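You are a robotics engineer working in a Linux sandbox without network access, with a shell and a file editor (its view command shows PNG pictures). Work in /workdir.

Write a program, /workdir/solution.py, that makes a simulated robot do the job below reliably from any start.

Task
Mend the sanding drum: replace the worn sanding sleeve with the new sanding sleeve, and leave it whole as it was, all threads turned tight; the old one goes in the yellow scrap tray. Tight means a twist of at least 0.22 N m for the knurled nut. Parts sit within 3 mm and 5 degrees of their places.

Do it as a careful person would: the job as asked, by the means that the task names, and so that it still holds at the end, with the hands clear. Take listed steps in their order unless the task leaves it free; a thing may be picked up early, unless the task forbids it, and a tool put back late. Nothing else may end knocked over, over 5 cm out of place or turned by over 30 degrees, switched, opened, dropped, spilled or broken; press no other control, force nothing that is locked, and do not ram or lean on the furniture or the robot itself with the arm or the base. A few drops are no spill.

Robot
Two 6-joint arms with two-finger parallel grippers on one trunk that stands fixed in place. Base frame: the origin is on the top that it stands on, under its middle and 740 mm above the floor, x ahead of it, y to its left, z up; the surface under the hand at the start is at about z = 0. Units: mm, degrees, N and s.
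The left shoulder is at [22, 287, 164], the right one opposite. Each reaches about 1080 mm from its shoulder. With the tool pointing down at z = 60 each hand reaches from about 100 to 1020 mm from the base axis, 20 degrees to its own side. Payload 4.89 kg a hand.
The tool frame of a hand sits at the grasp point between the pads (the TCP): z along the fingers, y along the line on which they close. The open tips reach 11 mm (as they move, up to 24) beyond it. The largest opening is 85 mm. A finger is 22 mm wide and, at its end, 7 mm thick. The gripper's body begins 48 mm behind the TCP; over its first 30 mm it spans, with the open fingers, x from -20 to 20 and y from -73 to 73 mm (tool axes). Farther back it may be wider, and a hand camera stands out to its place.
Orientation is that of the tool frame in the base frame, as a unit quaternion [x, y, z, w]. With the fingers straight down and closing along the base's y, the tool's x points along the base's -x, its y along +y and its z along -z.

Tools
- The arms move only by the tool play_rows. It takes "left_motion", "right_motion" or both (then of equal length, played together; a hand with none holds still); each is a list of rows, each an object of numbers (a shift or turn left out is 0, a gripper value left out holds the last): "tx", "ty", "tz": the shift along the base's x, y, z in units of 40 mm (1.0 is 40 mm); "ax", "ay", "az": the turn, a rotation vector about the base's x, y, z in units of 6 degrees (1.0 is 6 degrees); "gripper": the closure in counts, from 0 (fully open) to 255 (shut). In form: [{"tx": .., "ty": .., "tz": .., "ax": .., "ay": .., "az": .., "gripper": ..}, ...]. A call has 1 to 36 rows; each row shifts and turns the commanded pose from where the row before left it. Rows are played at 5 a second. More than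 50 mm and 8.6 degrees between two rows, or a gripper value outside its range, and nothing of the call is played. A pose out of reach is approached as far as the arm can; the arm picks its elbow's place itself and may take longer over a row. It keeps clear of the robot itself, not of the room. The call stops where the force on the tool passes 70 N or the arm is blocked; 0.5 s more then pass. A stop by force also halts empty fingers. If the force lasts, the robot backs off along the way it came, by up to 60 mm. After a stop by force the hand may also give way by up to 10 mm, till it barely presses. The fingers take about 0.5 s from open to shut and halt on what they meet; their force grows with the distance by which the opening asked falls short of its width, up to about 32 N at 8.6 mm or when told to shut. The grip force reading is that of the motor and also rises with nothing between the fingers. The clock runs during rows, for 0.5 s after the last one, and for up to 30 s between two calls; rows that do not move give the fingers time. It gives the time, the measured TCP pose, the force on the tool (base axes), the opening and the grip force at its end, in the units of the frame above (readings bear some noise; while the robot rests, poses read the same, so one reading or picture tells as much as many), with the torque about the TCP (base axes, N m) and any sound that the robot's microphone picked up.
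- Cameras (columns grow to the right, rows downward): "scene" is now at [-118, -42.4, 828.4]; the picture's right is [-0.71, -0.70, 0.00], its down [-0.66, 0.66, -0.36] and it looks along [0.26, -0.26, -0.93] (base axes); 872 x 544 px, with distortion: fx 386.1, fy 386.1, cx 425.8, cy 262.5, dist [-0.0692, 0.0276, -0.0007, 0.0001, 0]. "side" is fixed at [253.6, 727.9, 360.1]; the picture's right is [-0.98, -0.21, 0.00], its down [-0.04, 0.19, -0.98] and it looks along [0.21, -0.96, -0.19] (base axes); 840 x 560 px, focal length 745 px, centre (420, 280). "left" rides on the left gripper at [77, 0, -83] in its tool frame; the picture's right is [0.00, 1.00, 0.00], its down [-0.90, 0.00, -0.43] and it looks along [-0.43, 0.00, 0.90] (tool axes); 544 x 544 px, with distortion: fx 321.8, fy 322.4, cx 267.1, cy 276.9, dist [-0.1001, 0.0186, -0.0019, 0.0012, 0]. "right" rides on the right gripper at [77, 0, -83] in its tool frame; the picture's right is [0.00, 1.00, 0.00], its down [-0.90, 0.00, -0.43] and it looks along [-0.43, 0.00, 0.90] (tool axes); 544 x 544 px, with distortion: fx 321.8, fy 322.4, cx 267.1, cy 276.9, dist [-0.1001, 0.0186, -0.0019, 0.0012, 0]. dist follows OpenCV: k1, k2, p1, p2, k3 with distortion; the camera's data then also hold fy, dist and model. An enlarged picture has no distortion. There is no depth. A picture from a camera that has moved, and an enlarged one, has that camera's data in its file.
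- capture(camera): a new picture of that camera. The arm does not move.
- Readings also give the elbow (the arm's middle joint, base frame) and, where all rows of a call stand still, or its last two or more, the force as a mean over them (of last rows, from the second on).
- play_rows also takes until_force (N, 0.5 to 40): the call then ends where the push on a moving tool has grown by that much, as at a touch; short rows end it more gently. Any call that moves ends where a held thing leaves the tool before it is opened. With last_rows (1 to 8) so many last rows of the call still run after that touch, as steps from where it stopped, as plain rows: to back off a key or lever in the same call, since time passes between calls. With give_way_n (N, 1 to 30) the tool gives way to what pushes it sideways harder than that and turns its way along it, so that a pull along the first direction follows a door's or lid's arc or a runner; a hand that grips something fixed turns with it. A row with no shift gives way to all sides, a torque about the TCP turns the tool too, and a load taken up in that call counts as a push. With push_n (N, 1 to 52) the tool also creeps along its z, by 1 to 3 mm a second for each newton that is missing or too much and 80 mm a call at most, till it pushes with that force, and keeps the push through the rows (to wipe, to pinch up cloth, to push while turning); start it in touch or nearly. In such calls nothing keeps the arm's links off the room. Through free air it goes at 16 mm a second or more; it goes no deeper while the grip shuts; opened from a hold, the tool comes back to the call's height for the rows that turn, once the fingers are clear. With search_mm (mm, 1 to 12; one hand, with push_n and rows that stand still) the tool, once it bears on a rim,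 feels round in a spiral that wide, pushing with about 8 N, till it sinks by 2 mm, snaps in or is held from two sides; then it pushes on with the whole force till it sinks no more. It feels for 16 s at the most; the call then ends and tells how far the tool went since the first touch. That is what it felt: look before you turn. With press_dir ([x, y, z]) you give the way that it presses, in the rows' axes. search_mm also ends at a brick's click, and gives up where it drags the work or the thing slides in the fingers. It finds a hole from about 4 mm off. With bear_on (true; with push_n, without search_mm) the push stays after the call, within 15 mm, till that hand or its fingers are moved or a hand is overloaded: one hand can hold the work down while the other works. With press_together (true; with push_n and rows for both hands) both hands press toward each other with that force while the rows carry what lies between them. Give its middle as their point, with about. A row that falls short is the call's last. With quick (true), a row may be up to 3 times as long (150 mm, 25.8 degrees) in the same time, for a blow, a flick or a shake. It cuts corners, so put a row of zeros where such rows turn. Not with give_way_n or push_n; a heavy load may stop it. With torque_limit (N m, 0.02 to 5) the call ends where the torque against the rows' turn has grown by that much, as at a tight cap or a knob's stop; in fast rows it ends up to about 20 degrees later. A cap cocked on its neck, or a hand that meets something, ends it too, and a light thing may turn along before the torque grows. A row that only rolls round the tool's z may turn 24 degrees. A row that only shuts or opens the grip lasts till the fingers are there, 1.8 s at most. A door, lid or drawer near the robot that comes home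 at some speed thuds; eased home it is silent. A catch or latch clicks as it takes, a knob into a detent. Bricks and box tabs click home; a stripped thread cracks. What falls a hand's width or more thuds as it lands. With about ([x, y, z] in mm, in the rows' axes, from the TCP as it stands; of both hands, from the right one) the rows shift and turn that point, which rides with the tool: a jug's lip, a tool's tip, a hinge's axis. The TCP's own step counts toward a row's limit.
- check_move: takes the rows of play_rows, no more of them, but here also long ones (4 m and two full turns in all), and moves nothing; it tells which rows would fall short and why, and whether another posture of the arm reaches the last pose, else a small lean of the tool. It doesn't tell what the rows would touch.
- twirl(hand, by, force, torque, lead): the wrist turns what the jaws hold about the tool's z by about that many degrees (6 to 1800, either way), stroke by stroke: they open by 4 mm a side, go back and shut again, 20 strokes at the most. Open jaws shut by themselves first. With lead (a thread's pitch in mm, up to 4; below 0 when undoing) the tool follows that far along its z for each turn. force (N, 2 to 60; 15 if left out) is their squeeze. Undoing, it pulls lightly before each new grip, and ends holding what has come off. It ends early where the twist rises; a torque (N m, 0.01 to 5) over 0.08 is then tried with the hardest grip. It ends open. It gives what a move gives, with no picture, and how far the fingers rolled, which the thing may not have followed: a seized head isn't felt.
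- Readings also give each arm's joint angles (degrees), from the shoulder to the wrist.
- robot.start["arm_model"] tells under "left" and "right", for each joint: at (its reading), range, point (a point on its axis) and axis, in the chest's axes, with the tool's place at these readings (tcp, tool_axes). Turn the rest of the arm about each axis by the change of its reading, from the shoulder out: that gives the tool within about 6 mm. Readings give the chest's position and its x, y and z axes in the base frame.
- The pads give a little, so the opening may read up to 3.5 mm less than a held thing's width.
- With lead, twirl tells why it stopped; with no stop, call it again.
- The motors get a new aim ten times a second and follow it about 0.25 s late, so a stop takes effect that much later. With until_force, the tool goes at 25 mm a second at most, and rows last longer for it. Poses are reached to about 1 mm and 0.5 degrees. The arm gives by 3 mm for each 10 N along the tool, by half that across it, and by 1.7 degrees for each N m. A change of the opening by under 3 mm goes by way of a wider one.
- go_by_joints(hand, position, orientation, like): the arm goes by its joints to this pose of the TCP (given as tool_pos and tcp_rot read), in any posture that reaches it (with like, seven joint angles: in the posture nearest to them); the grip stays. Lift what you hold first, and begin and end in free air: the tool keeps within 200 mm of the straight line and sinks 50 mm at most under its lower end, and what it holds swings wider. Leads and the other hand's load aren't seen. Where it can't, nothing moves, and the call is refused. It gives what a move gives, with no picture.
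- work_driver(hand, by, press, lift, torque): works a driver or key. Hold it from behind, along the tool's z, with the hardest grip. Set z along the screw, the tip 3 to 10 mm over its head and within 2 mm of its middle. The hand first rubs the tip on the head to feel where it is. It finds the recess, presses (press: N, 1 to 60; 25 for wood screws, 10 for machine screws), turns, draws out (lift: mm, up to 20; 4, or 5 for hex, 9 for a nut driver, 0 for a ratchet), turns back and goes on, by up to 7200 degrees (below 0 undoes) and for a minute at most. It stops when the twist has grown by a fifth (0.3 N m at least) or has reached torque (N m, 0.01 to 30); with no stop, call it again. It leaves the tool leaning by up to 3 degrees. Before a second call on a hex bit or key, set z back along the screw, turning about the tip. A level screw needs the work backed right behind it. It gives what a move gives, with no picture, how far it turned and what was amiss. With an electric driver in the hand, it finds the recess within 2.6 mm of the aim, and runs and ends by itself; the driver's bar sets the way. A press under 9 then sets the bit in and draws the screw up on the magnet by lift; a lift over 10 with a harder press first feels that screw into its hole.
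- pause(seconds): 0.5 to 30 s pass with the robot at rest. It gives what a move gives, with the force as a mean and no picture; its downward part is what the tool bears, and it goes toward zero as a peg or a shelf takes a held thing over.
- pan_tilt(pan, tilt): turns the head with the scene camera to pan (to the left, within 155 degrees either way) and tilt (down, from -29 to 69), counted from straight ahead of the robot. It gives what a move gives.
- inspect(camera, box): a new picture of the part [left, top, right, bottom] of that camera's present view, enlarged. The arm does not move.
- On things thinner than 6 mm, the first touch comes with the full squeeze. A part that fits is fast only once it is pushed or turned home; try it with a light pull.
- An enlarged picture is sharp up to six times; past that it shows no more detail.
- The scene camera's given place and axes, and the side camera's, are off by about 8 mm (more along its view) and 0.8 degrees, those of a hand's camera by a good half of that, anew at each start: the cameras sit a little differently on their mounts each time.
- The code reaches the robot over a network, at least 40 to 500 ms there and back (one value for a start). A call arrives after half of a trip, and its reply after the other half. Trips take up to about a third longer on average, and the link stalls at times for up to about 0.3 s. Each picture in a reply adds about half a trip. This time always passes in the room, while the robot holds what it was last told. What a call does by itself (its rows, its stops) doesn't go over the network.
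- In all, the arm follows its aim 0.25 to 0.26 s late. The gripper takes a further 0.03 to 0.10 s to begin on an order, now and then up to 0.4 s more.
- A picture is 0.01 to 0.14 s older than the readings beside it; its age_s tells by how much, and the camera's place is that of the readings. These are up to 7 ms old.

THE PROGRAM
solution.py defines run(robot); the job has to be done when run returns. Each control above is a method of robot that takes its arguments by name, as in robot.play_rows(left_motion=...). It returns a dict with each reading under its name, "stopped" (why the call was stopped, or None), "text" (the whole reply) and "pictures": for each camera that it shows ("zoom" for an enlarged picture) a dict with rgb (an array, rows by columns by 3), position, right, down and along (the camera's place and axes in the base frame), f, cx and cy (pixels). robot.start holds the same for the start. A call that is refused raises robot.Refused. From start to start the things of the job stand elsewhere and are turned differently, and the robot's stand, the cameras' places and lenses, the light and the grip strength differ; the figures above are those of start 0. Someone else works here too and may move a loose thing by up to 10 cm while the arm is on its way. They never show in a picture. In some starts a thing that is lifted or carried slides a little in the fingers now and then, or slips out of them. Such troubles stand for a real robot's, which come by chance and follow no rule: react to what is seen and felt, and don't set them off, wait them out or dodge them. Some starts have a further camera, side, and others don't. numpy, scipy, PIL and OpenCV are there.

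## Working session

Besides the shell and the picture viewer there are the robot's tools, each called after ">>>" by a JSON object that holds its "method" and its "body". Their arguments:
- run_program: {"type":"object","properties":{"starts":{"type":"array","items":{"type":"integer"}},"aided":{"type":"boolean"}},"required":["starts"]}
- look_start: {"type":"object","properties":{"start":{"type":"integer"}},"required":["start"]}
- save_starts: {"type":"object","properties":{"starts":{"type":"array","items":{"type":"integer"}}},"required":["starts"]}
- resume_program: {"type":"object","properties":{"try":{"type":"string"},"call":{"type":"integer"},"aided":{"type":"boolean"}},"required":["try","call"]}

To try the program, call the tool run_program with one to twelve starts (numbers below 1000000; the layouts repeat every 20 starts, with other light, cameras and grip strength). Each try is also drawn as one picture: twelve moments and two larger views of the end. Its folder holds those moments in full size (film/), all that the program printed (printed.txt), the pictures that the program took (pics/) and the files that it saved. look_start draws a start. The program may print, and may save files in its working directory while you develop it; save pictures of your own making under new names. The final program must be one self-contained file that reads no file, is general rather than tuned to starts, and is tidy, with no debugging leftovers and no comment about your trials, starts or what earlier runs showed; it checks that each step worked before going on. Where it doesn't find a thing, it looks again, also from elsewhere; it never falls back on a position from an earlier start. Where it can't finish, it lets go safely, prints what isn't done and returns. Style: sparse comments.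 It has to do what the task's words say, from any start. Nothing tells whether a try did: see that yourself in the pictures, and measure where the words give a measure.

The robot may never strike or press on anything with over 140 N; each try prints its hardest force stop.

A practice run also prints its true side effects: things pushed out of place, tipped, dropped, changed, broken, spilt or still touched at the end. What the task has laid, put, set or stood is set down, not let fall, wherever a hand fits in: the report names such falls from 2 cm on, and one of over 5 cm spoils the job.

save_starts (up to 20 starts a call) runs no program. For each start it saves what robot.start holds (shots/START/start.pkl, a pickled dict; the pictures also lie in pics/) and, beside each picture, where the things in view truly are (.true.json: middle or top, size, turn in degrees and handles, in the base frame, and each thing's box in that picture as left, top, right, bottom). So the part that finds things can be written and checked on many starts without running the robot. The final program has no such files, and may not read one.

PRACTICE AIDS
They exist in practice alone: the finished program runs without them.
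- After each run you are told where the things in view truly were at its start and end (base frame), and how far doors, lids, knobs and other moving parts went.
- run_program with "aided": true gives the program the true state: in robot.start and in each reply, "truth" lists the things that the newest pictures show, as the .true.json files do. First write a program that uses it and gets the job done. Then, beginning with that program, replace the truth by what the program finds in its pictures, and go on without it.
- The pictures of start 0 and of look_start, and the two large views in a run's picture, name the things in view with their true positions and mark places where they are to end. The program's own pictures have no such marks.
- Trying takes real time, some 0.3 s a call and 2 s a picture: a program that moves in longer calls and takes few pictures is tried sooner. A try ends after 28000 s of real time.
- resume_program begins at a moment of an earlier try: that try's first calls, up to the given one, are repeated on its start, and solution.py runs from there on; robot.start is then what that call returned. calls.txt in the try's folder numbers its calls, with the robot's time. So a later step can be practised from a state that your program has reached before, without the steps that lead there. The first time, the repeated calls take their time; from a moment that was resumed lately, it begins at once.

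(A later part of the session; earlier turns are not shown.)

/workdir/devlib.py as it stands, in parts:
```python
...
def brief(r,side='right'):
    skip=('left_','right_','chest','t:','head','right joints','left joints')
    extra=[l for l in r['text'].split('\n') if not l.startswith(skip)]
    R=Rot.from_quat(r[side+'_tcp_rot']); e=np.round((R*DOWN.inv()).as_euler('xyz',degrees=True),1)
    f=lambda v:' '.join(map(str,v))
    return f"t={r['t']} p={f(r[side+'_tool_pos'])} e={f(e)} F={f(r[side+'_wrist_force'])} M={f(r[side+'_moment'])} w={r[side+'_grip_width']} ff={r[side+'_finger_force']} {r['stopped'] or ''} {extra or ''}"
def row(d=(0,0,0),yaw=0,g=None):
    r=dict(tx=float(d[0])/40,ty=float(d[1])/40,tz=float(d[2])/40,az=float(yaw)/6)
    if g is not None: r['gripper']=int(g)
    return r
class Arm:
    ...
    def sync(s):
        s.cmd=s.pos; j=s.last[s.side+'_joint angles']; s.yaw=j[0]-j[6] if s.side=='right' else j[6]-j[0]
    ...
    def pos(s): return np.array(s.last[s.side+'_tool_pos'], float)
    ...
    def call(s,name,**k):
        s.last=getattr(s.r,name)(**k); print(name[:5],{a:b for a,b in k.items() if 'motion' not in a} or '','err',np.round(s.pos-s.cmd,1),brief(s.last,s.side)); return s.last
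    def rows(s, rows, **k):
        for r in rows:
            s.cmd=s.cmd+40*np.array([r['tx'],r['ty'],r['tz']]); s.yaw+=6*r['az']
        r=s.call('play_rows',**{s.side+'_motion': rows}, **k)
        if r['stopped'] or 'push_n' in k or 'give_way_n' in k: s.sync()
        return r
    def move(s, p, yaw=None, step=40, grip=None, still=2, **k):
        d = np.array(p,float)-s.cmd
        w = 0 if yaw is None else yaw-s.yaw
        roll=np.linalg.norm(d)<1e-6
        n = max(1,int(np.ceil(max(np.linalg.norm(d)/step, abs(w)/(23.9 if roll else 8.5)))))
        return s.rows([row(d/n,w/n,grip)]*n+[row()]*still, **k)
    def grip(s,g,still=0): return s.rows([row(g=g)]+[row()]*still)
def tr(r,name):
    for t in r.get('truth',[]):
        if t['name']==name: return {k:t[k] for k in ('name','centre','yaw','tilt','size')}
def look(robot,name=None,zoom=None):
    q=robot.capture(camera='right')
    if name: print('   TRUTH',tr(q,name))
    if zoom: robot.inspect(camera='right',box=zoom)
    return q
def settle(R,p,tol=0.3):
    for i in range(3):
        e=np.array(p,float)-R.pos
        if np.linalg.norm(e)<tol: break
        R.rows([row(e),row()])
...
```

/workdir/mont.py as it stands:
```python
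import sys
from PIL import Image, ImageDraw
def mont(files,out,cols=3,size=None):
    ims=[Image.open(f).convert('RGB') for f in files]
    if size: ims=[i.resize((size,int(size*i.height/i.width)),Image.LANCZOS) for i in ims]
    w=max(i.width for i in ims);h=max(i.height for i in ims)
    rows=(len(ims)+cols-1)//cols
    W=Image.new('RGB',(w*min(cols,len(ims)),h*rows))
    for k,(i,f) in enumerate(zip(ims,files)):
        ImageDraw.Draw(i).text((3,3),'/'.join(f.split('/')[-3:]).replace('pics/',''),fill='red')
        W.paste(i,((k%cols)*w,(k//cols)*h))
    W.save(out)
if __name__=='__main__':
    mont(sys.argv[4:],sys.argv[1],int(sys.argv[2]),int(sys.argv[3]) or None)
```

```bash
cd /workdir; d=$(ls -d runs/* | tail -1); cat $d/printed.txt | sed 's/play_ *//' | cut -c1-170; ls $d/pics/*.png | xargs -n1 basename | tr '\n' ' '
```

```text
err [-0.3  1.  -0. ] t=2.1 p=449.7 401.0 380.0 e=-0.3 -0.2 0.0 F=0.1 -0.3 -0.4 M=0.04 0.03 0.03 w=85.3 ff=0.0  
err [-1.8 -1.9  2.2] t=4.6 p=348.2 30.1 342.2 e=-0.2 -0.1 0.0 F=-0.2 0.4 0.1 M=0.01 -0.03 0.0 w=85.1 ff=0.1  
err [-0.3  0.5 -0.4] t=6.0 p=349.7 32.5 184.6 e=-0.1 0.1 -0.0 F=0.1 -0.5 0.6 M=-0.01 -0.01 0.0 w=52.1 ff=0.0  
err [-0.4  0.4  0. ] t=7.9 p=349.6 32.4 185.0 e=-0.2 -0.2 -125.3 F=-0.4 0.0 0.0 M=-0.01 0.0 -0.01 w=52.1 ff=0.0  
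err [-0.2  0.2  1.4] t=9.6 p=349.8 32.2 141.4 e=-0.2 -0.2 -125.0 F=-0.5 -0.6 0.1 M=0.02 -0.01 -0.02 w=52.1 ff=0.0  
err [-0.4  0.3  1.3] t=10.7 p=349.8 32.1 139.9 e=-0.2 -0.2 -125.0 F=0.2 0.2 0.3 M=0.02 -0.02 0.0 w=52.1 ff=0.1  
err [-0.2  0.1  1.6] t=12.0 p=350.0 31.9 140.2 e=0.1 0.1 -125.1 F=0.0 1.2 0.2 M=-0.01 -0.02 0.06 w=33.7 ff=30.4  
err [-0.3  0.1 -1.3] t=15.9 p=349.9 31.9 141.4 e=0.1 0.2 -154.7 F=4.1 0.2 -5.1 M=0.07 0.0 -0.04 w=33.7 ff=29.9  
rise 1.200000000000017 1.3458333333333599
err [ 0.4  0.5 -2.5] t=24.0 p=350.6 32.3 141.4 e=0.0 0.1 -154.7 F=5.3 0.8 -7.6 M=0.08 -0.03 -0.03 w=33.7 ff=30.6  
rise 0.0 2.491666666666731
err [-0.1  0.2 -2.1] t=32.3 p=350.1 32.0 142.9 e=-0.1 0.2 -155.0 F=1.9 0.9 -8.7 M=0.03 -0.02 0.05 w=33.7 ff=30.9  
rise 1.5 2.1375000000001023
err [ 0.   0.2 -1.8] t=40.4 p=350.2 32.0 144.4 e=-0.1 0.0 -155.0 F=1.2 0.4 -9.5 M=0.03 -0.02 0.02 w=33.7 ff=30.5  
rise 1.5 1.7833333333334735
err [-0.1  0.3 -1.5] t=48.5 p=350.1 32.1 145.8 e=-0.0 -0.1 -155.0 F=0.5 -1.4 -5.9 M=0.02 -0.03 0.05 w=33.7 ff=31.0  
rise 1.4000000000000057 1.529166666666839
err [-0.3  0.2 -1.3] t=56.5 p=349.9 32.0 147.2 e=0.0 0.0 -154.7 F=5.4 1.3 -7.2 M=0.04 0.0 -0.06 w=33.7 ff=29.8  
rise 1.3999999999999773 1.275000000000233
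err [-0.7 -0.4  1.2] t=64.6 p=349.5 31.4 150.8 e=0.0 0.1 -154.9 F=0.0 0.9 -0.6 M=0.05 0.0 -0.02 w=33.7 ff=30.9  
rise 3.6000000000000227 -1.1791666666664185
   TRUTH {'name': 'knurled nut', 'centre': [350.0, 31.0, 134.0], 'yaw': 62.0, 'tilt': 0, 'size': [34.0, 34.0, 18.0]}
{'until_force': 8} err [-0.7  0.2  1. ] t=67.5 p=349.3 32.2 176.0 e=0.0 0.1 -155.0 F=0.1 -0.9 -0.8 M=0.01 0.02 0.0 w=33.7 ff=31.1  
   TRUTH {'name': 'knurled nut', 'centre': [350.0, 32.0, 160.0], 'yaw': 62.0, 'tilt': 0, 'size': [34.0, 34.0, 18.0]}
err [-0.7  0.1  1.5] t=70.9 p=349.3 32.1 176.5 e=0.0 0.0 -0.2 F=-0.3 -0.1 -1.0 M=-0.04 0.0 -0.03 w=33.7 ff=31.0  
   TRUTH {'name': 'knurled nut', 'centre': [349.0, 32.0, 160.0], 'yaw': -143.0, 'tilt': 0, 'size': [34.0, 34.0, 18.0]}
err [-1.1  0.9  1.6] t=73.1 p=258.9 120.9 176.6 e=0.0 0.0 -0.1 F=-0.5 0.0 -0.3 M=0.03 0.0 0.0 w=33.7 ff=31.0  
err [-0.6  2.6  2.5] t=75.0 p=259.4 122.6 42.5 e=0.0 -0.1 -0.1 F=0.0 -0.4 -0.8 M=-0.06 0.02 0.01 w=33.7 ff=31.0  
{'until_force': 3} err [ 0.5  0.6 10.6] t=77.2 p=260.5 120.6 25.6 e=0.0 -0.1 -0.1 F=0.2 0.0 -0.5 M=-0.02 -0.01 -0.01 w=33.7 ff=30.8 stopped in row 8 (right hand): the for
   TRUTH {'name': 'knurled nut', 'centre': [260.0, 121.0, 9.0], 'yaw': -143.0, 'tilt': 0, 'size': [34.0, 34.0, 18.0]}
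err [-0.1  0.   0. ] t=78.9 p=260.4 120.6 25.6 e=0.0 -0.1 -0.1 F=-0.2 0.5 -0.4 M=0.0 0.03 -0.03 w=51.8 ff=0.2  
err [ 0.  -0.8  0.5] t=80.4 p=260.0 119.2 100.5 e=0.0 -0.1 -0.1 F=0.7 0.5 0.0 M=-0.02 -0.03 0.02 w=85.0 ff=0.0  
   TRUTH {'name': 'knurled nut', 'centre': [260.0, 121.0, 9.0], 'yaw': -143.0, 'tilt': 0, 'size': [34.0, 34.0, 18.0]}
err [-2.1 -1.3  1.3] t=82.2 p=257.9 118.7 191.3 e=0.0 -0.1 -0.1 F=-0.2 -0.1 -0.4 M=0.0 0.0 0.03 w=75.3 ff=0.1  
err [ 0.7 -0.2  0.3] t=84.1 p=350.7 31.8 190.3 e=0.0 -0.1 -0.1 F=-0.7 0.1 -0.1 M=0.0 0.03 -0.01 w=75.3 ff=0.0  
   TRUTH {'name': 'guide disc', 'centre': [350.0, 32.0, 107.0], 'yaw': -90.0, 'tilt': 0, 'size': [54.0, 54.0, 12.0]}
err [-0.6 -1.4  0.1] t=86.7 p=349.4 30.6 123.6 e=0.0 -0.1 -0.1 F=0.9 0.6 -0.3 M=0.01 0.0 0.0 w=75.3 ff=0.2  
err [-0.4 -0.8  0.2] t=87.8 p=350.2 32.6 123.6 e=0.0 -0.1 -0.1 F=-0.1 0.3 -0.2 M=-0.01 -0.03 -0.02 w=75.3 ff=0.0  
err [-0.2 -1.3  0.5] t=88.9 p=350.2 31.5 123.8 e=0.0 -0.1 -0.1 F=-0.5 0.1 0.3 M=0.0 0.03 -0.01 w=75.3 ff=0.1  
err [-0.  -1.8 -0.4] t=90.0 p=350.2 31.5 122.6 e=0.0 -0.1 -0.1 F=0.5 0.3 -0.8 M=0.02 0.01 0.02 w=75.3 ff=0.1  
err [ 0.1 -1.6  0.1] t=91.8 p=350.3 31.7 123.1 e=0.1 -0.1 -0.1 F=0.3 -0.5 0.3 M=0.03 -0.03 -0.01 w=53.8 ff=30.8  
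{'until_force': 10} err [-0.6 -0.1 -0.2] t=94.9 p=349.4 31.9 169.8 e=0.0 -0.1 -0.1 F=-0.3 0.8 0.1 M=0.02 -0.02 0.0 w=53.8 ff=30.7  
   TRUTH {'name': 'guide disc', 'centre': [349.0, 32.0, 154.0], 'yaw': -90.0, 'tilt': 0, 'size': [54.0, 54.0, 12.0]}
err [-0.3 -1.1 -0.9] t=96.9 p=239.7 28.9 169.1 e=0.0 0.0 -0.1 F=-0.4 -0.3 -1.0 M=0.05 0.0 0.05 w=53.8 ff=30.8  
err [ 0.7 -0.1  0.4] t=98.8 p=240.7 29.9 35.4 e=0.1 -0.1 -0.1 F=0.1 0.3 -1.0 M=-0.02 0.0 0.03 w=53.8 ff=30.6  
{'until_force': 3} err [-0.7 -0.1 10.1] t=100.7 p=239.3 29.9 22.1 e=0.0 -0.1 -0.1 F=-0.2 0.0 0.1 M=0.01 0.0 0.0 w=53.8 ff=30.7 stopped in row 6 (right hand): the force on
   TRUTH {'name': 'guide disc', 'centre': [239.0, 30.0, 6.0], 'yaw': -90.0, 'tilt': 0, 'size': [54.0, 54.0, 12.0]}
err [ 0.1  0.  -0.1] t=102.4 p=239.4 29.9 22.0 e=0.0 -0.1 -0.1 F=-0.7 0.1 -0.8 M=-0.03 0.0 0.01 w=68.8 ff=0.0  
err [ 1.2 -1.1 -0.4] t=103.8 p=241.2 28.9 99.6 e=0.0 -0.1 -0.1 F=0.1 -0.1 1.1 M=-0.01 -0.04 0.01 w=68.8 ff=0.1  
   TRUTH {'name': 'guide disc', 'centre': [239.0, 30.0, 6.0], 'yaw': -90.0, 'tilt': 0, 'size': [54.0, 54.0, 12.0]}
err [ 0.7 -1.6 -1.7] t=105.7 p=240.7 28.4 188.3 e=0.1 -0.1 -0.1 F=-0.2 0.5 -1.0 M=-0.03 -0.03 -0.02 w=74.7 ff=0.1  
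err [ 0.1 -0.8 -0.4] t=107.4 p=350.1 31.2 189.6 e=0.0 -0.1 -0.1 F=0.4 -0.2 -1.0 M=0.0 0.01 0.02 w=74.7 ff=0.0  
   TRUTH {'name': 'pressure plate', 'centre': [350.0, 32.0, 97.0], 'yaw': -90.0, 'tilt': 0, 'size': [53.0, 53.0, 9.0]}
err [-0.   0.5  0.8] t=110.2 p=350.0 32.5 114.3 e=0.0 -0.1 -0.1 F=-0.6 0.0 0.1 M=-0.01 0.04 0.02 w=74.7 ff=0.1  
err [0.3 0.1 0.7] t=111.3 p=350.3 31.6 113.4 e=0.0 -0.1 -0.1 F=-0.3 -0.2 -0.2 M=0.0 0.0 0.01 w=74.7 ff=0.0  
err [0.3 0.8 0.4] t=112.4 p=350.0 32.7 113.2 e=0.0 -0.1 -0.1 F=0.5 0.4 -0.5 M=0.01 0.0 0.01 w=74.7 ff=0.0  
err [0.2 0.3 0.1] t=113.5 p=349.9 31.5 113.2 e=0.0 -0.1 -0.1 F=-0.3 -0.2 -0.1 M=-0.02 0.02 -0.03 w=74.7 ff=0.0  
err [0.2 0.3 0.4] t=114.8 p=349.9 31.5 113.5 e=0.1 -0.1 -0.1 F=0.6 -0.4 1.1 M=0.02 0.0 -0.02 w=52.8 ff=30.7  
{'until_force': 10} err [-0.9  0.8 -0.5] t=118.3 p=349.1 32.8 169.5 e=0.1 -0.1 -0.1 F=0.5 0.4 -0.1 M=0.0 0.04 -0.02 w=52.8 ff=30.2  
   TRUTH {'name': 'pressure plate', 'centre': [349.0, 33.0, 153.0], 'yaw': -90.0, 'tilt': 0, 'size': [53.0, 53.0, 9.0]}
err [-1.2 -0.3 -0.4] t=120.3 p=258.8 -60.3 169.6 e=0.1 -0.1 -0.1 F=0.2 -0.1 -0.8 M=0.01 -0.04 0.02 w=52.8 ff=30.4  
err [-1.  -0.4  0.3] t=122.2 p=259.0 -60.4 35.3 e=0.1 -0.1 -0.1 F=0.8 -0.4 -0.4 M=0.02 -0.02 0.01 w=52.8 ff=30.8  
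{'until_force': 3} err [-0.6 -0.3  9.4] t=124.2 p=259.4 -60.3 21.4 e=0.0 -0.1 -0.1 F=-0.9 -0.9 -1.0 M=-0.01 0.02 0.0 w=52.8 ff=30.5 stopped in row 7 (right hand): the for
   TRUTH {'name': 'pressure plate', 'centre': [260.0, -60.0, 5.0], 'yaw': -90.0, 'tilt': 0, 'size': [53.0, 53.0, 9.0]}
err [0.1 0.1 0.1] t=125.8 p=259.5 -60.2 21.5 e=0.1 -0.1 -0.1 F=0.4 -0.1 0.3 M=0.0 0.01 0.03 w=68.6 ff=0.0  
err [-1.5  0.7  0.7] t=127.3 p=258.5 -59.3 100.7 e=0.1 -0.1 -0.1 F=-0.3 0.1 0.0 M=-0.01 0.0 0.01 w=68.6 ff=0.1  
   TRUTH {'name': 'pressure plate', 'centre': [260.0, -60.0, 5.0], 'yaw': -90.0, 'tilt': 0, 'size': [53.0, 53.0, 9.0]}
err [0.4 2.2 1.1] t=129.2 p=260.4 -57.8 191.1 e=0.1 -0.2 -0.1 F=0.0 -0.3 0.7 M=0.04 0.01 -0.01 w=75.0 ff=0.0  
err [-0.6  0.7 -2.9] t=131.1 p=349.4 32.7 187.1 e=0.0 -0.1 -0.1 F=-0.1 -0.3 0.4 M=0.04 0.0 0.03 w=75.0 ff=0.1  
   TRUTH {'name': 'worn sanding sleeve', 'centre': [350.0, 32.0, 67.0], 'yaw': -90.0, 'tilt': 0, 'size': [55.0, 55.0, 49.0]}
err [-0.4  0.1 -0.9] t=134.1 p=349.6 32.1 89.1 e=0.1 -0.1 -0.1 F=-0.2 0.5 -0.2 M=-0.02 -0.01 0.0 w=75.0 ff=0.0  
err [-0.2  0.1 -1.8] t=135.2 p=350.2 32.0 89.1 e=0.0 -0.1 -0.1 F=0.9 0.1 0.8 M=-0.01 0.01 0.01 w=75.0 ff=0.0  
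err [-0.2  0.3 -1.4] t=136.3 p=350.0 32.2 90.4 e=0.1 -0.1 -0.1 F=0.0 0.3 0.1 M=0.0 -0.04 0.01 w=75.0 ff=0.0  
err [-0.2  0.5 -1. ] t=137.4 p=350.0 32.2 90.4 e=0.1 -0.1 -0.1 F=-0.2 -1.4 -0.7 M=0.01 -0.01 0.01 w=75.0 ff=0.0  
err [-0.3  0.5 -0.8] t=138.8 p=349.9 32.2 90.6 e=0.0 -0.1 -0.1 F=-0.7 -0.1 -0.4 M=0.02 -0.01 0.02 w=54.8 ff=30.7  
err [-0.1  0.4 -0. ] t=140.5 p=350.1 32.1 106.4 e=0.0 -0.1 -0.1 F=0.5 0.3 -0.2 M=-0.02 0.0 -0.03 w=54.8 ff=30.6  
   TRUTH {'name': 'worn sanding sleeve', 'centre': [350.0, 32.0, 82.0], 'yaw': -90.0, 'tilt': 0, 'size': [55.0, 55.0, 49.0]}
{'name': 'rubber drum', 'centre': [350.0, 32.0, 67.0], 'yaw': -90.0, 'tilt': 0, 'size': [50.0, 50.0, 50.0]}
err [-0.5  0.1 -1.7] t=142.5 p=349.7 31.8 119.7 e=0.0 -0.1 -0.1 F=0.1 0.2 -1.0 M=0.01 0.01 -0.01 w=53.7 ff=26.5  
   TRUTH {'name': 'worn sanding sleeve', 'centre': [350.0, 32.0, 96.0], 'yaw': -90.0, 'tilt': 0, 'size': [55.0, 55.0, 49.0]}
{'name': 'rubber drum', 'centre': [350.0, 32.0, 77.0], 'yaw': -90.0, 'tilt': 0, 'size': [50.0, 50.0, 50.0]}
err [ 0.5  0.2 -0.6] t=144.7 p=350.7 31.9 135.8 e=0.0 -0.1 -0.1 F=-0.4 0.7 -1.8 M=0.01 -0.01 0.04 w=53.7 ff=26.4  
   TRUTH {'name': 'worn sanding sleeve', 'centre': [350.0, 32.0, 112.0], 'yaw': -90.0, 'tilt': 0, 'size': [55.0, 55.0, 49.0]}
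{'name': 'rubber drum', 'centre': [350.0, 32.0, 93.0], 'yaw': -90.0, 'tilt': 0, 'size': [50.0, 50.0, 50.0]}
err [ 0.   0.7 -0.2] t=146.6 p=350.2 32.4 151.2 e=0.0 -0.1 -0.1 F=-0.6 0.2 -1.2 M=0.02 0.01 0.0 w=53.7 ff=27.1  
   TRUTH {'name': 'worn sanding sleeve', 'centre': [350.0, 32.0, 127.0], 'yaw': -90.0, 'tilt': 0, 'size': [55.0, 55.0, 49.0]}
{'name': 'rubber drum', 'centre': [350.0, 32.0, 109.0], 'yaw': -90.0, 'tilt': 0, 'size': [50.0, 50.0, 50.0]}
err [ 0.1  2.  -1. ] t=149.0 p=350.1 34.0 199.0 e=0.0 -0.1 -0.1 F=0.4 -0.7 -1.9 M=-0.01 0.02 0.02 w=53.7 ff=27.0  
   TRUTH {'name': 'worn sanding sleeve', 'centre': [350.0, 34.0, 175.0], 'yaw': -90.0, 'tilt': 1, 'size': [55.0, 55.0, 49.0]}
{'name': 'rubber drum', 'centre': [350.0, 34.0, 156.0], 'yaw': -89.0, 'tilt': 1, 'size': [50.0, 50.0, 50.0]}
000_left.png 000_right.png 000_scene.png 000_side.png 023_right.png 024_zoom.png 026_right.png 027_zoom.png 030_right.png 031_zoom.png 036_right.png 037_zoom.png 040_right.png 041_zoom.png 045_right.png 046_zoom.png 054_right.png 055_zoom.png 061_right.png 062_zoom.png 065_right.png 066_zoom.png 070_right.png 071_zoom.png 079_right.png 080_zoom.png 085_right.png 086_zoom.png 090_right.png 091_zoom.png 094_right.png 095_zoom.png 103_right.png 106_right.png 108_right.png 110_right.png 112_right.png 113_zoom.png 114_zoom.png 
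```

```bash
cd /workdir; p=runs/008_start2/pics; python3 mont.py v/a.png 4 440 $p/041_zoom.png $p/055_zoom.png $p/066_zoom.png $p/071_zoom.png $p/080_zoom.png $p/091_zoom.png $p/095_zoom.png $p/103_right.png $p/106_right.png $p/113_zoom.png $p/114_zoom.png $p/090_right.png; grep -n "capture" runs/008_start2/calls.txt | tr '\n' ';'
```

```text
15:15 64.8 s capture;18:18 67.6 s capture;21:21 71.1 s capture;26:26 77.4 s capture;30:30 80.5 s capture;34:34 84.3 s capture;42:42 95.0 s capture;47:47 100.9 s capture;51:51 104.0 s capture;55:55 107.6 s capture;63:63 118.5 s capture;68:68 124.4 s capture;72:72 127.5 s capture;76:76 131.2 s capture;84:84 140.7 s capture;86:86 142.7 s capture;88:88 144.9 s capture;90:90 146.8 s capture;92:92 149.2 s capture;
```

View /workdir/v/a.png

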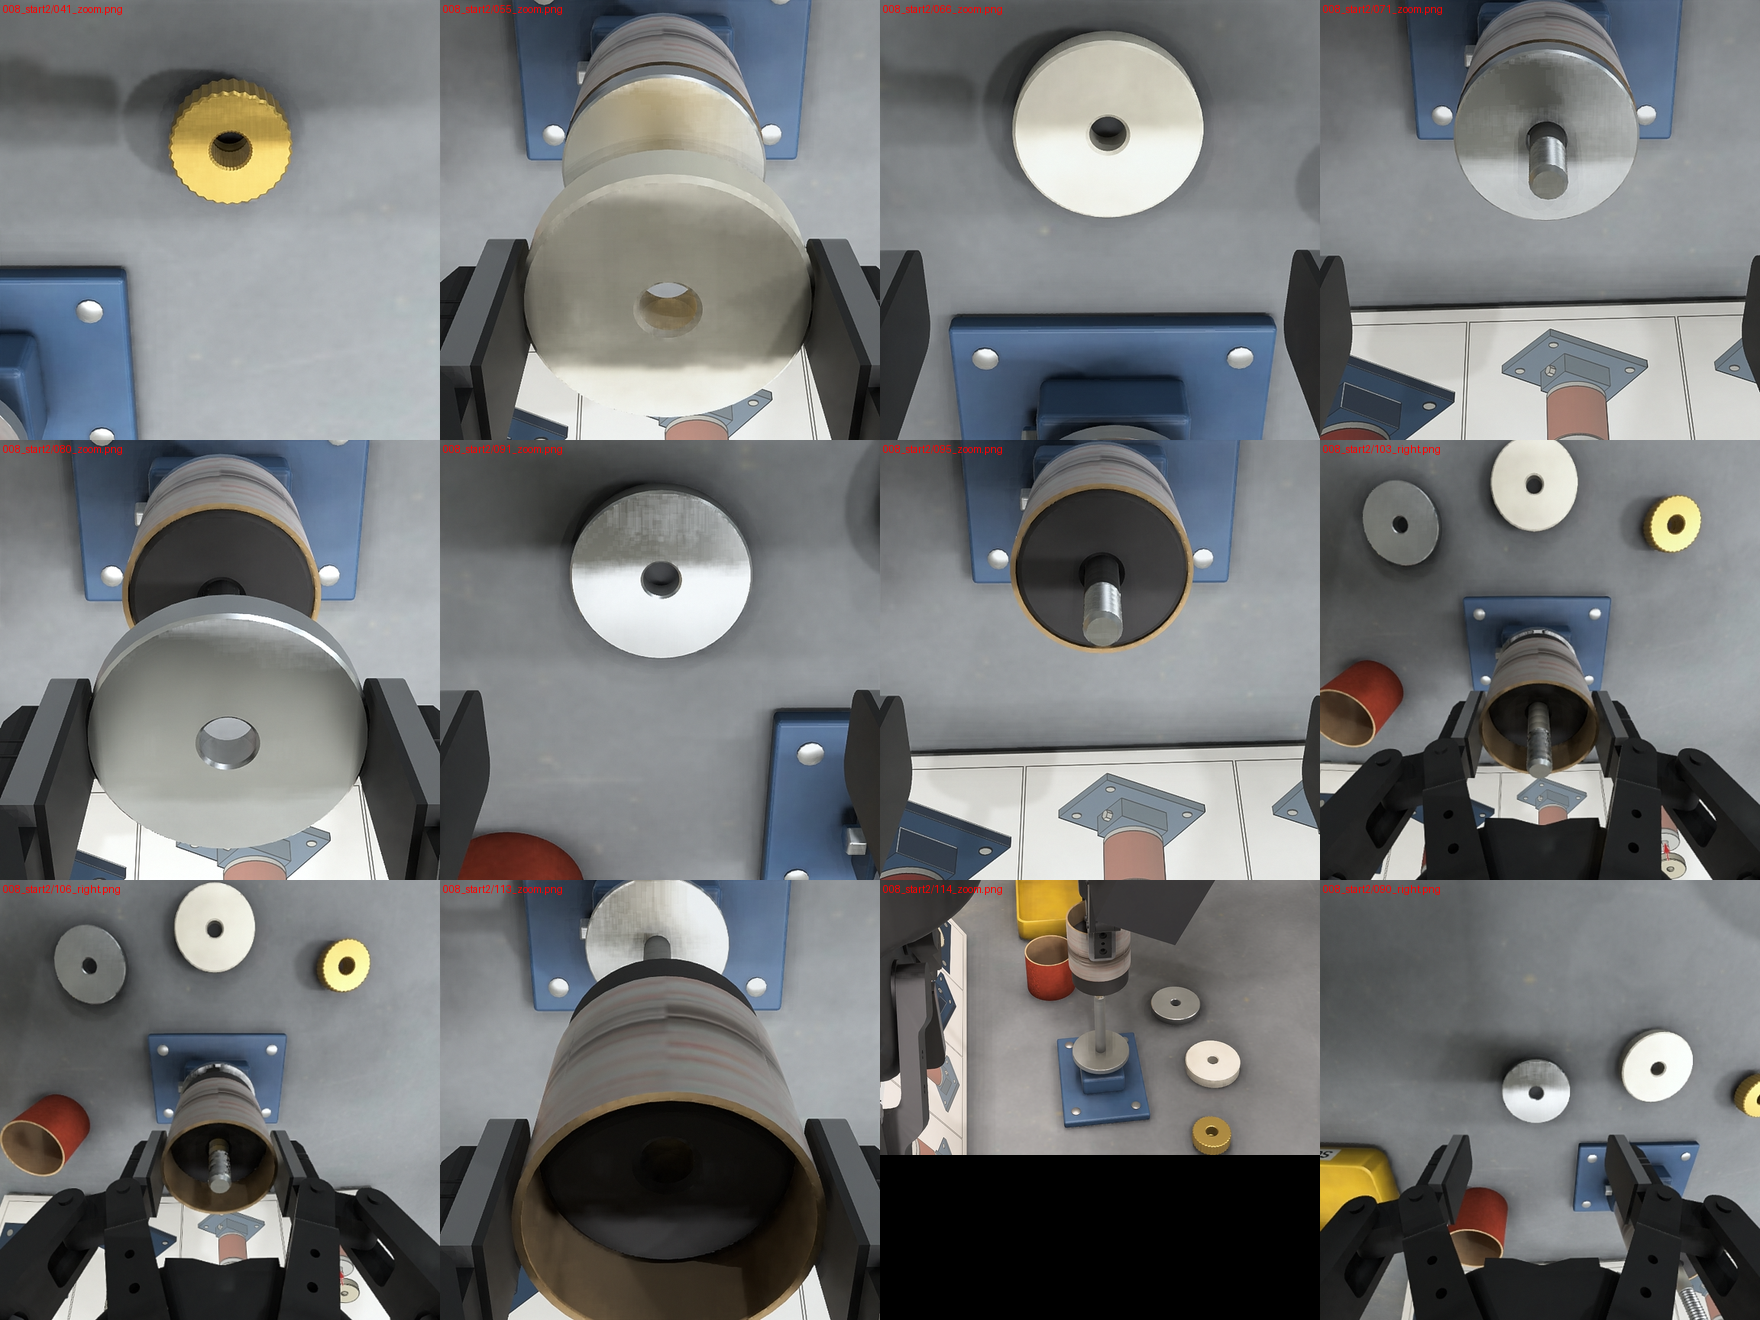

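```bash
cd /workdir; cat > exp.py <<'EOF'
def run(robot):
    try: work(robot)
    except SystemExit as e: print(e)
def work(robot):
    R=Arm.__new__(Arm); R.r=robot; R.side='right'; R.last=robot.pause(seconds=0.5); R.sync()
    c=np.array([350,32.])
    for z,g in ((90,97),(90,104),(100,97),(100,255),(90,255)):
        print('#### z,g',z,g)
        R.move([*c,z],step=15,grip=40); settle(R,[*c,z],0.6)
        R.grip(g,1)
        for k in range(3):
            R.move(R.cmd+[0,0,15],step=5,still=0); q=look(robot); print('##',R.last['right_grip_width'],R.last['right_finger_force'],tr(q,'worn sanding sleeve')['centre'],tr(q,'rubber drum')['centre'])
        R.move([*c,z-3],step=5,until_force=6)
        R.grip(40)
        q=look(robot); print('## back',tr(q,'worn sanding sleeve')['centre'],tr(q,'rubber drum')['centre'])
EOF
cat devlib.py exp.py > solution.py
```

```text
(no output)
```

>>> {"method": "resume_program", "body": {"try": "008_start2", "call": 76, "aided": true}}

```text
start 2: the program ran to its end; ended at 204 s after 67 calls; force stops 0; side effects: none; picture: runs/009_start2/film.png
truly, at the start (base frame, mm): new sanding sleeve middle [390.0, -116.0, 25.0], turned -114.0 degrees; pressure plate middle [350.0, 32.0, 97.0], turned -90.0 degrees; guide disc middle [350.0, 32.0, 107.0], turned -90.0 degrees; knurled nut middle [350.0, 32.0, 122.0], turned -90.0 degrees; worn sanding sleeve middle [350.0, 32.0, 67.0], turned -90.0 degrees; drum scrap top [370.0, -268.0, 4.0], turned -90.0 degrees; leaflet middle [577.0, -2.0, 133.0], turned -88.0 degrees; yellow scrap tray middle [370.0, -268.0, 15.0], turned -90.0 degrees
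truly, at the end (base frame, mm): rubber drum middle [350.0, 32.0, 67.0], turned -87.0 degrees; new sanding sleeve middle [390.0, -116.0, 25.0], turned -114.0 degrees; pressure plate middle [259.0, -60.0, 5.0], turned -90.0 degrees; guide disc middle [240.0, 30.0, 6.0], turned -90.0 degrees; knurled nut middle [260.0, 120.0, 9.0], turned -143.0 degrees; worn sanding sleeve middle [350.0, 32.0, 67.0], turned -86.0 degrees; drum scrap top [370.0, -268.0, 4.0], turned -90.0 degrees; leaflet middle [577.0, -2.0, 133.0], turned -88.0 degrees; yellow scrap tray middle [370.0, -268.0, 15.0], turned -90.0 degrees
.0, 72.0]
play_  err [0.4 0.8 1.3] t=185.7 p=349.8 32.2 130.5 e=0.1 0.0 -0.2 F=-0.2 -1.0 -2.4 M=-0.01 -0.01 0.0 w=53.3 ff=26.9  
## 53.3 26.9 [350.0, 32.0, 96.0] [350.0, 32.0, 88.0]
play_  err [0.2 0.5 1.2] t=187.3 p=349.6 31.9 145.4 e=0.1 0.0 -0.1 F=0.0 -0.1 -1.2 M=0.0 -0.01 -0.03 w=53.3 ff=26.7  
## 53.3 26.7 [350.0, 32.0, 111.0] [350.0, 32.0, 103.0]
play_ {'until_force': 6} err [ 0.4  0.3 26.9] t=189.6 p=350.4 32.3 123.9 e=0.1 0.0 -0.2 F=0.0 -0.1 -1.5 M=-0.01 -0.01 0.0 w=53.3 ff=26.6 stopped in row 7 (right hand): the force on the tool changed by as much as was asked; the commanded pose now lies on the row's line, as far along as the tool got ["stopped in row 7 (right hand): the force on the tool changed by as much as was asked; the commanded pose now lies on the row's line, as far along as the tool got"]
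play_  err [0.1 0.  0. ] t=190.7 p=350.5 32.3 123.9 e=0.1 0.0 -0.2 F=0.4 -0.5 0.3 M=0.0 0.01 -0.02 w=71.4 ff=0.0  
## back [350.0, 32.0, 67.0] [350.0, 32.0, 67.0]
#### z,g 90 255
play_  err [-0.5  1.2 -0.9] t=192.7 p=349.5 33.2 89.1 e=0.1 0.0 -0.1 F=0.0 -0.4 0.4 M=0.01 0.01 0.01 w=71.4 ff=0.1  
play_  err [-0.2  1.  -0.7] t=193.7 p=350.3 31.8 90.2 e=0.1 0.0 -0.2 F=0.3 0.4 0.5 M=-0.02 0.05 0.02 w=71.4 ff=0.1  
play_  err [-0.2  1.1 -0.5] t=195.6 p=350.3 31.9 90.4 e=0.1 0.0 -0.2 F=-0.1 -0.9 0.3 M=0.01 -0.01 0.0 w=54.9 ff=30.3  
play_  err [-0.3  0.4 -0.1] t=196.8 p=350.2 31.2 105.8 e=0.1 0.0 -0.1 F=-0.4 0.3 -1.0 M=0.02 -0.01 0.0 w=54.9 ff=30.4  
## 54.9 30.4 [350.0, 31.0, 82.0] [350.0, 32.0, 67.0]
play_  err [-0.3  0.8 -1.8] t=198.4 p=350.2 31.6 119.1 e=0.1 0.0 -0.2 F=0.3 1.1 -2.2 M=0.03 0.0 -0.02 w=53.5 ff=26.7  
## 53.5 26.7 [350.0, 32.0, 95.0] [350.0, 32.0, 80.0]
play_  err [-0.1  0.9 -0.6] t=200.0 p=350.4 31.7 135.3 e=0.1 0.0 -0.2 F=-1.0 0.8 -0.5 M=0.02 0.02 -0.02 w=53.5 ff=26.8  
## 53.5 26.8 [350.0, 32.0, 111.0] [350.0, 32.0, 96.0]
play_ {'until_force': 6} err [ 0.5 -0.2 19.4] t=202.5 p=350.5 31.8 106.4 e=0.1 -0.1 -0.2 F=-0.6 0.2 0.0 M=-0.01 -0.01 0.01 w=53.5 ff=26.9 stopped in row 8 (right hand): the force on the tool changed by as much as was asked; the commanded pose now lies on the row's line, as far along as the tool got ["stopped in row 8 (right hand): the force on the tool changed by as much as was asked; the commanded pose now lies on the row's line, as far along as the tool got"]
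play_  err [0. 0. 0.] t=203.6 p=350.5 31.8 106.4 e=0.1 0.0 -0.2 F=-0.7 -0.1 0.0 M=0.0 -0.01 -0.01 w=71.5 ff=0.2  
## back [350.0, 32.0, 67.0] [350.0, 32.0, 67.0]
```

```bash
cd /workdir; d=$(ls -d runs/* | tail -1); grep '^##' $d/printed.txt
```

```text
#### z,g 90 97
## 54.3 3.8 [350.0, 33.0, 82.0] [350.0, 32.0, 67.0]
## 54.3 4.3 [350.0, 32.0, 98.0] [350.0, 32.0, 67.0]
## 54.3 3.7 [350.0, 33.0, 112.0] [350.0, 32.0, 67.0]
## back [350.0, 33.0, 67.0] [350.0, 32.0, 67.0]
#### z,g 90 104
## 54.0 9.9 [349.0, 32.0, 82.0] [350.0, 32.0, 67.0]
## 54.0 9.7 [349.0, 32.0, 96.0] [350.0, 32.0, 67.0]
## 54.0 9.8 [350.0, 32.0, 112.0] [350.0, 32.0, 67.0]
## back [350.0, 32.0, 67.0] [350.0, 32.0, 67.0]
#### z,g 100 97
## 54.5 4.9 [350.0, 32.0, 81.0] [350.0, 32.0, 67.0]
## 54.5 4.3 [350.0, 32.0, 96.0] [350.0, 32.0, 67.0]
## 54.5 5.0 [350.0, 32.0, 111.0] [350.0, 32.0, 67.0]
## back [350.0, 32.0, 67.0] [350.0, 32.0, 67.0]
#### z,g 100 255
## 53.3 26.2 [350.0, 32.0, 80.0] [350.0, 32.0, 72.0]
## 53.3 26.9 [350.0, 32.0, 96.0] [350.0, 32.0, 88.0]
## 53.3 26.7 [350.0, 32.0, 111.0] [350.0, 32.0, 103.0]
## back [350.0, 32.0, 67.0] [350.0, 32.0, 67.0]
#### z,g 90 255
## 54.9 30.4 [350.0, 31.0, 82.0] [350.0, 32.0, 67.0]
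## 53.5 26.7 [350.0, 32.0, 95.0] [350.0, 32.0, 80.0]
## 53.5 26.8 [350.0, 32.0, 111.0] [350.0, 32.0, 96.0]
## back [350.0, 32.0, 67.0] [350.0, 32.0, 67.0]
```

```bash
cd /workdir; python3 - <<'EOF'
s=open('devlib.py').read()
s=s.replace("{r['stopped'] or ''} {extra or ''}\"","{(r['stopped'] or '')[:110]} {[e for e in extra if not e.startswith('stopped in')] or ''}\"")
open('devlib.py','w').write(s)
EOF
cat > exp.py <<'EOF'
def run(robot):
    try: work(robot)
    except SystemExit as e: print(e)
def note(R,*a): print('##',*a,brief(R.last))
def work(robot):
    R=Arm.__new__(Arm); R.r=robot; R.side='right'; R.last=robot.pause(seconds=0.5); R.sync()
    c=np.array([350,32.]); Z=[167,200,367,400]
    R.move([*c,90],step=15,grip=40); R.grip(102,1)
    R.move([*c,190],step=10); look(robot,None,Z); note(R,'lifted')
    R.move([370,-268,190]); look(robot)
    R.move([370,-268,62],still=0); R.move([370,-268,40],step=3,until_force=3); note(R,'tray')
    R.grip(40); R.move([370,-268,190]); q=look(robot); print('##',tr(q,'worn sanding sleeve'))
    R.move([*c,190]); look(robot,None,Z)
    n=[390,-116]
    R.move([*n,130],grip=20); look(robot,None,Z)
    R.move([*n,45],step=20); settle(R,[*n,45],0.6); R.grip(104,1); look(robot,None,Z); note(R,'new')
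    R.move([*n,185],still=0); R.move([*c,185]); look(robot,None,Z)
    for off in ((0,0),(1,0),(0,2),(-3,0)):
        p=c+off
        R.move([*p,142],step=15); settle(R,[*p,142],0.5); note(R,'sleeve hover',off)
        r=R.move([*p,120],step=2,until_force=4,still=0); note(R,'  down')
        if r['stopped']:
            R.rows([row()]*2,push_n=6,search_mm=4); note(R,'  search')
        q=look(robot); print('##',tr(q,'new sanding sleeve'),tr(q,'rubber drum'))
    R.move([*R.cmd[:2],80],step=4,until_force=4,still=0); note(R,'  seat')
    R.grip(40); R.move([*c,190]); q=look(robot,None,Z); print('##',tr(q,'new sanding sleeve'),tr(q,'rubber drum'))
    for name,spot,z,g in (('pressure plate',[259.3,-60.2],21.5,30),('guide disc',[239.5,30],22,30)):
        R.move([*spot,190],still=0); R.move([*spot,z+10],grip=g,still=0); R.move([*spot,z],step=5); R.grip(255,1); look(robot,None,Z); note(R,name)
        R.move([*spot,165],still=0); R.move([*c,165]); look(robot,None,Z)
        for off in ((3,0),(0,1.5),(0,0)):
            p=c+off
            R.move([*p,154],step=15); settle(R,[*p,154],0.5); note(R,'hover',off)
            r=R.move([*p,138],step=2,until_force=4,still=0); note(R,'  down')
            if r['stopped']:
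                R.rows([row()]*2,push_n=6,search_mm=4); note(R,'  search')
        R.move([*R.cmd[:2],105],step=4,until_force=4,still=0); note(R,'  seat')
        R.grip(40); R.move([*c,190]); q=look(robot,None,Z); print('##',tr(q,name))
    name,spot,z='knurled nut',[260,120.3],26
    R.move([*spot,190],still=0); R.move([*spot,z+10],grip=90,still=0); R.move([*spot,z],step=5); R.grip(255,1); look(robot,None,Z); note(R,name)
    R.move([*spot,170],still=0); R.move([*c,170]); R.move(R.cmd,200); look(robot,None,Z)
    for off in ((3,0),(0,1.5),(0,0)):
        p=c+off
        R.move([*p,160],step=15); settle(R,[*p,160],0.5); note(R,'hover',off)
        r=R.move([*p,138],step=2,until_force=4,still=0); note(R,'  down')
        q=look(robot); print('##',tr(q,name))
    R.rows([row((0,0,-330/360*1.25/14),-330/14)]*14,push_n=5); note(R,'first turn'); q=look(robot); print('##',tr(q,name))
    z=R.pos[2]; R.rows([row((0,0,3)),row()]); note(R,'pull',z); R.rows([row((0,0,-3)),row()])
    for k in range(4):
        R.rows([row(g=125)]+[row(yaw=330/14)]*14+[row(g=166)]+[row((0,0,-330/360*1.25/14),-330/14)]*14+[row()]*2); note(R,'turn'); q=look(robot); print('##',tr(q,name))
    R.call('twirl',hand='right',by=1080,force=15,torque=0.35,lead=1.25); note(R,'twirl'); q=look(robot); print('##',tr(q,name))
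EOF
cat devlib.py exp.py > solution.py
```

```text
(no output)
```

>>> {"method": "resume_program", "body": {"try": "008_start2", "call": 76, "aided": true}}

```text
start 2: the program ran to its end; ended at 448 s after 163 calls; force stops 0; side effects: none; picture: runs/010_start2/film.png
truly, at the start (base frame, mm): new sanding sleeve middle [390.0, -116.0, 25.0], turned -114.0 degrees; pressure plate middle [350.0, 32.0, 97.0], turned -90.0 degrees; guide disc middle [350.0, 32.0, 107.0], turned -90.0 degrees; knurled nut middle [350.0, 32.0, 122.0], turned -90.0 degrees; worn sanding sleeve middle [350.0, 32.0, 67.0], turned -90.0 degrees; drum scrap top [370.0, -268.0, 4.0], turned -90.0 degrees; leaflet middle [577.0, -2.0, 133.0], turned -88.0 degrees; yellow scrap tray middle [370.0, -268.0, 15.0], turned -90.0 degrees
truly, at the end (base frame, mm): rubber drum middle [350.0, 32.0, 67.0], turned -91.0 degrees; new sanding sleeve middle [350.0, 32.0, 67.0], turned -116.0 degrees; pressure plate middle [350.0, 32.0, 96.0], turned -91.0 degrees; guide disc middle [350.0, 32.0, 107.0], turned -139.0 degrees; knurled nut middle [350.0, 32.0, 122.0], turned -45.0 degrees; worn sanding sleeve middle [371.0, -268.0, 29.0], turned -90.0 degrees; leaflet middle [577.0, -2.0, 133.0], turned -88.0 degrees; yellow scrap tray middle [370.0, -268.0, 15.0], turned -90.0 degrees
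ed nut', 'centre': [350.0, 32.0, 130.0], 'yaw': 92.0, 'tilt': 0, 'size': [34.0, 34.0, 18.0]}
play_  err [ 0.  0. -3.] t=357.3 p=349.7 32.2 146.3 e=1.2 -2.0 -130.4 F=4.8 0.6 -1.4 M=0.07 0.01 0.04 w=32.9 ff=29.2  
## pull 146.3 t=357.3 p=349.7 32.2 146.3 e=1.2 -2.0 -130.4 F=4.8 0.6 -1.4 M=0.07 0.01 0.04 w=32.9 ff=29.2  
play_  err [0. 0. 0.] t=358.4 p=349.7 32.2 146.3 e=1.2 -2.0 -130.4 F=3.7 -0.3 5.4 M=-0.01 0.05 0.01 w=32.9 ff=29.6  
play_  err [-0.3 -0.4 -1.4] t=366.7 p=349.4 31.8 143.8 e=1.5 -2.2 -130.0 F=0.7 0.1 -0.7 M=0.0 -0.01 -0.01 w=33.0 ff=10.1  
## turn t=366.7 p=349.4 31.8 143.8 e=1.5 -2.2 -130.0 F=0.7 0.1 -0.7 M=0.0 -0.01 -0.01 w=33.0 ff=10.1  
## {'name': 'knurled nut', 'centre': [350.0, 32.0, 129.0], 'yaw': 125.0, 'tilt': 0, 'size': [34.0, 34.0, 18.0]}
play_  err [-0.5 -0.6 -2. ] t=374.9 p=349.2 31.6 142.0 e=1.3 -2.0 -130.3 F=0.5 -3.4 0.6 M=-0.03 0.04 0.03 w=33.0 ff=8.4  
## turn t=374.9 p=349.2 31.6 142.0 e=1.3 -2.0 -130.3 F=0.5 -3.4 0.6 M=-0.03 0.04 0.03 w=33.0 ff=8.4  
## {'name': 'knurled nut', 'centre': [350.0, 32.0, 127.0], 'yaw': 155.0, 'tilt': 0, 'size': [34.0, 34.0, 18.0]}
play_  err [-0.3 -0.1 -2.7] t=383.0 p=349.4 32.1 140.2 e=1.3 -2.1 -130.1 F=-0.3 0.5 -0.2 M=-0.01 0.03 0.0 w=33.0 ff=8.8  
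## turn t=383.0 p=349.4 32.1 140.2 e=1.3 -2.1 -130.1 F=-0.3 0.5 -0.2 M=-0.01 0.03 0.0 w=33.0 ff=8.8  
## {'name': 'knurled nut', 'centre': [350.0, 32.0, 126.0], 'yaw': -174.0, 'tilt': 0, 'size': [34.0, 34.0, 18.0]}
play_  err [-0.3 -0.2 -3. ] t=391.2 p=349.4 32.0 138.7 e=1.5 -2.2 -130.1 F=-0.2 -3.1 -0.3 M=0.04 0.04 0.05 w=33.0 ff=9.2  
## turn t=391.2 p=349.4 32.0 138.7 e=1.5 -2.2 -130.1 F=-0.2 -3.1 -0.3 M=0.04 0.04 0.05 w=33.0 ff=9.2  
## {'name': 'knurled nut', 'centre': [350.0, 32.0, 124.0], 'yaw': -144.0, 'tilt': 0, 'size': [34.0, 34.0, 18.0]}
twirl {'hand': 'right', 'by': 1080, 'force': 15, 'torque': 0.35, 'lead': 1.25} err [ 0.3  0.2 -4.3] t=447.6 p=350.0 32.4 137.4 e=-0.8 1.5 30.8 F=0.0 -0.2 -0.2 M=0.0 0.04 -0.02 w=50.3 ff=0.0 the twist at the wrist rose to the torque asked for ['fingers rolled: 599.0', 'strokes: 6', 'stopped: the twist at the wrist rose to the torque asked for']
## twirl t=447.6 p=350.0 32.4 137.4 e=-0.8 1.5 30.8 F=0.0 -0.2 -0.2 M=0.0 0.04 -0.02 w=50.3 ff=0.0 the twist at the wrist rose to the torque asked for ['fingers rolled: 599.0', 'strokes: 6', 'stopped: the twist at the wrist rose to the torque asked for']
## {'name': 'knurled nut', 'centre': [350.0, 32.0, 122.0], 'yaw': -45.0, 'tilt': 0, 'size': [34.0, 34.0, 18.0]}
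```

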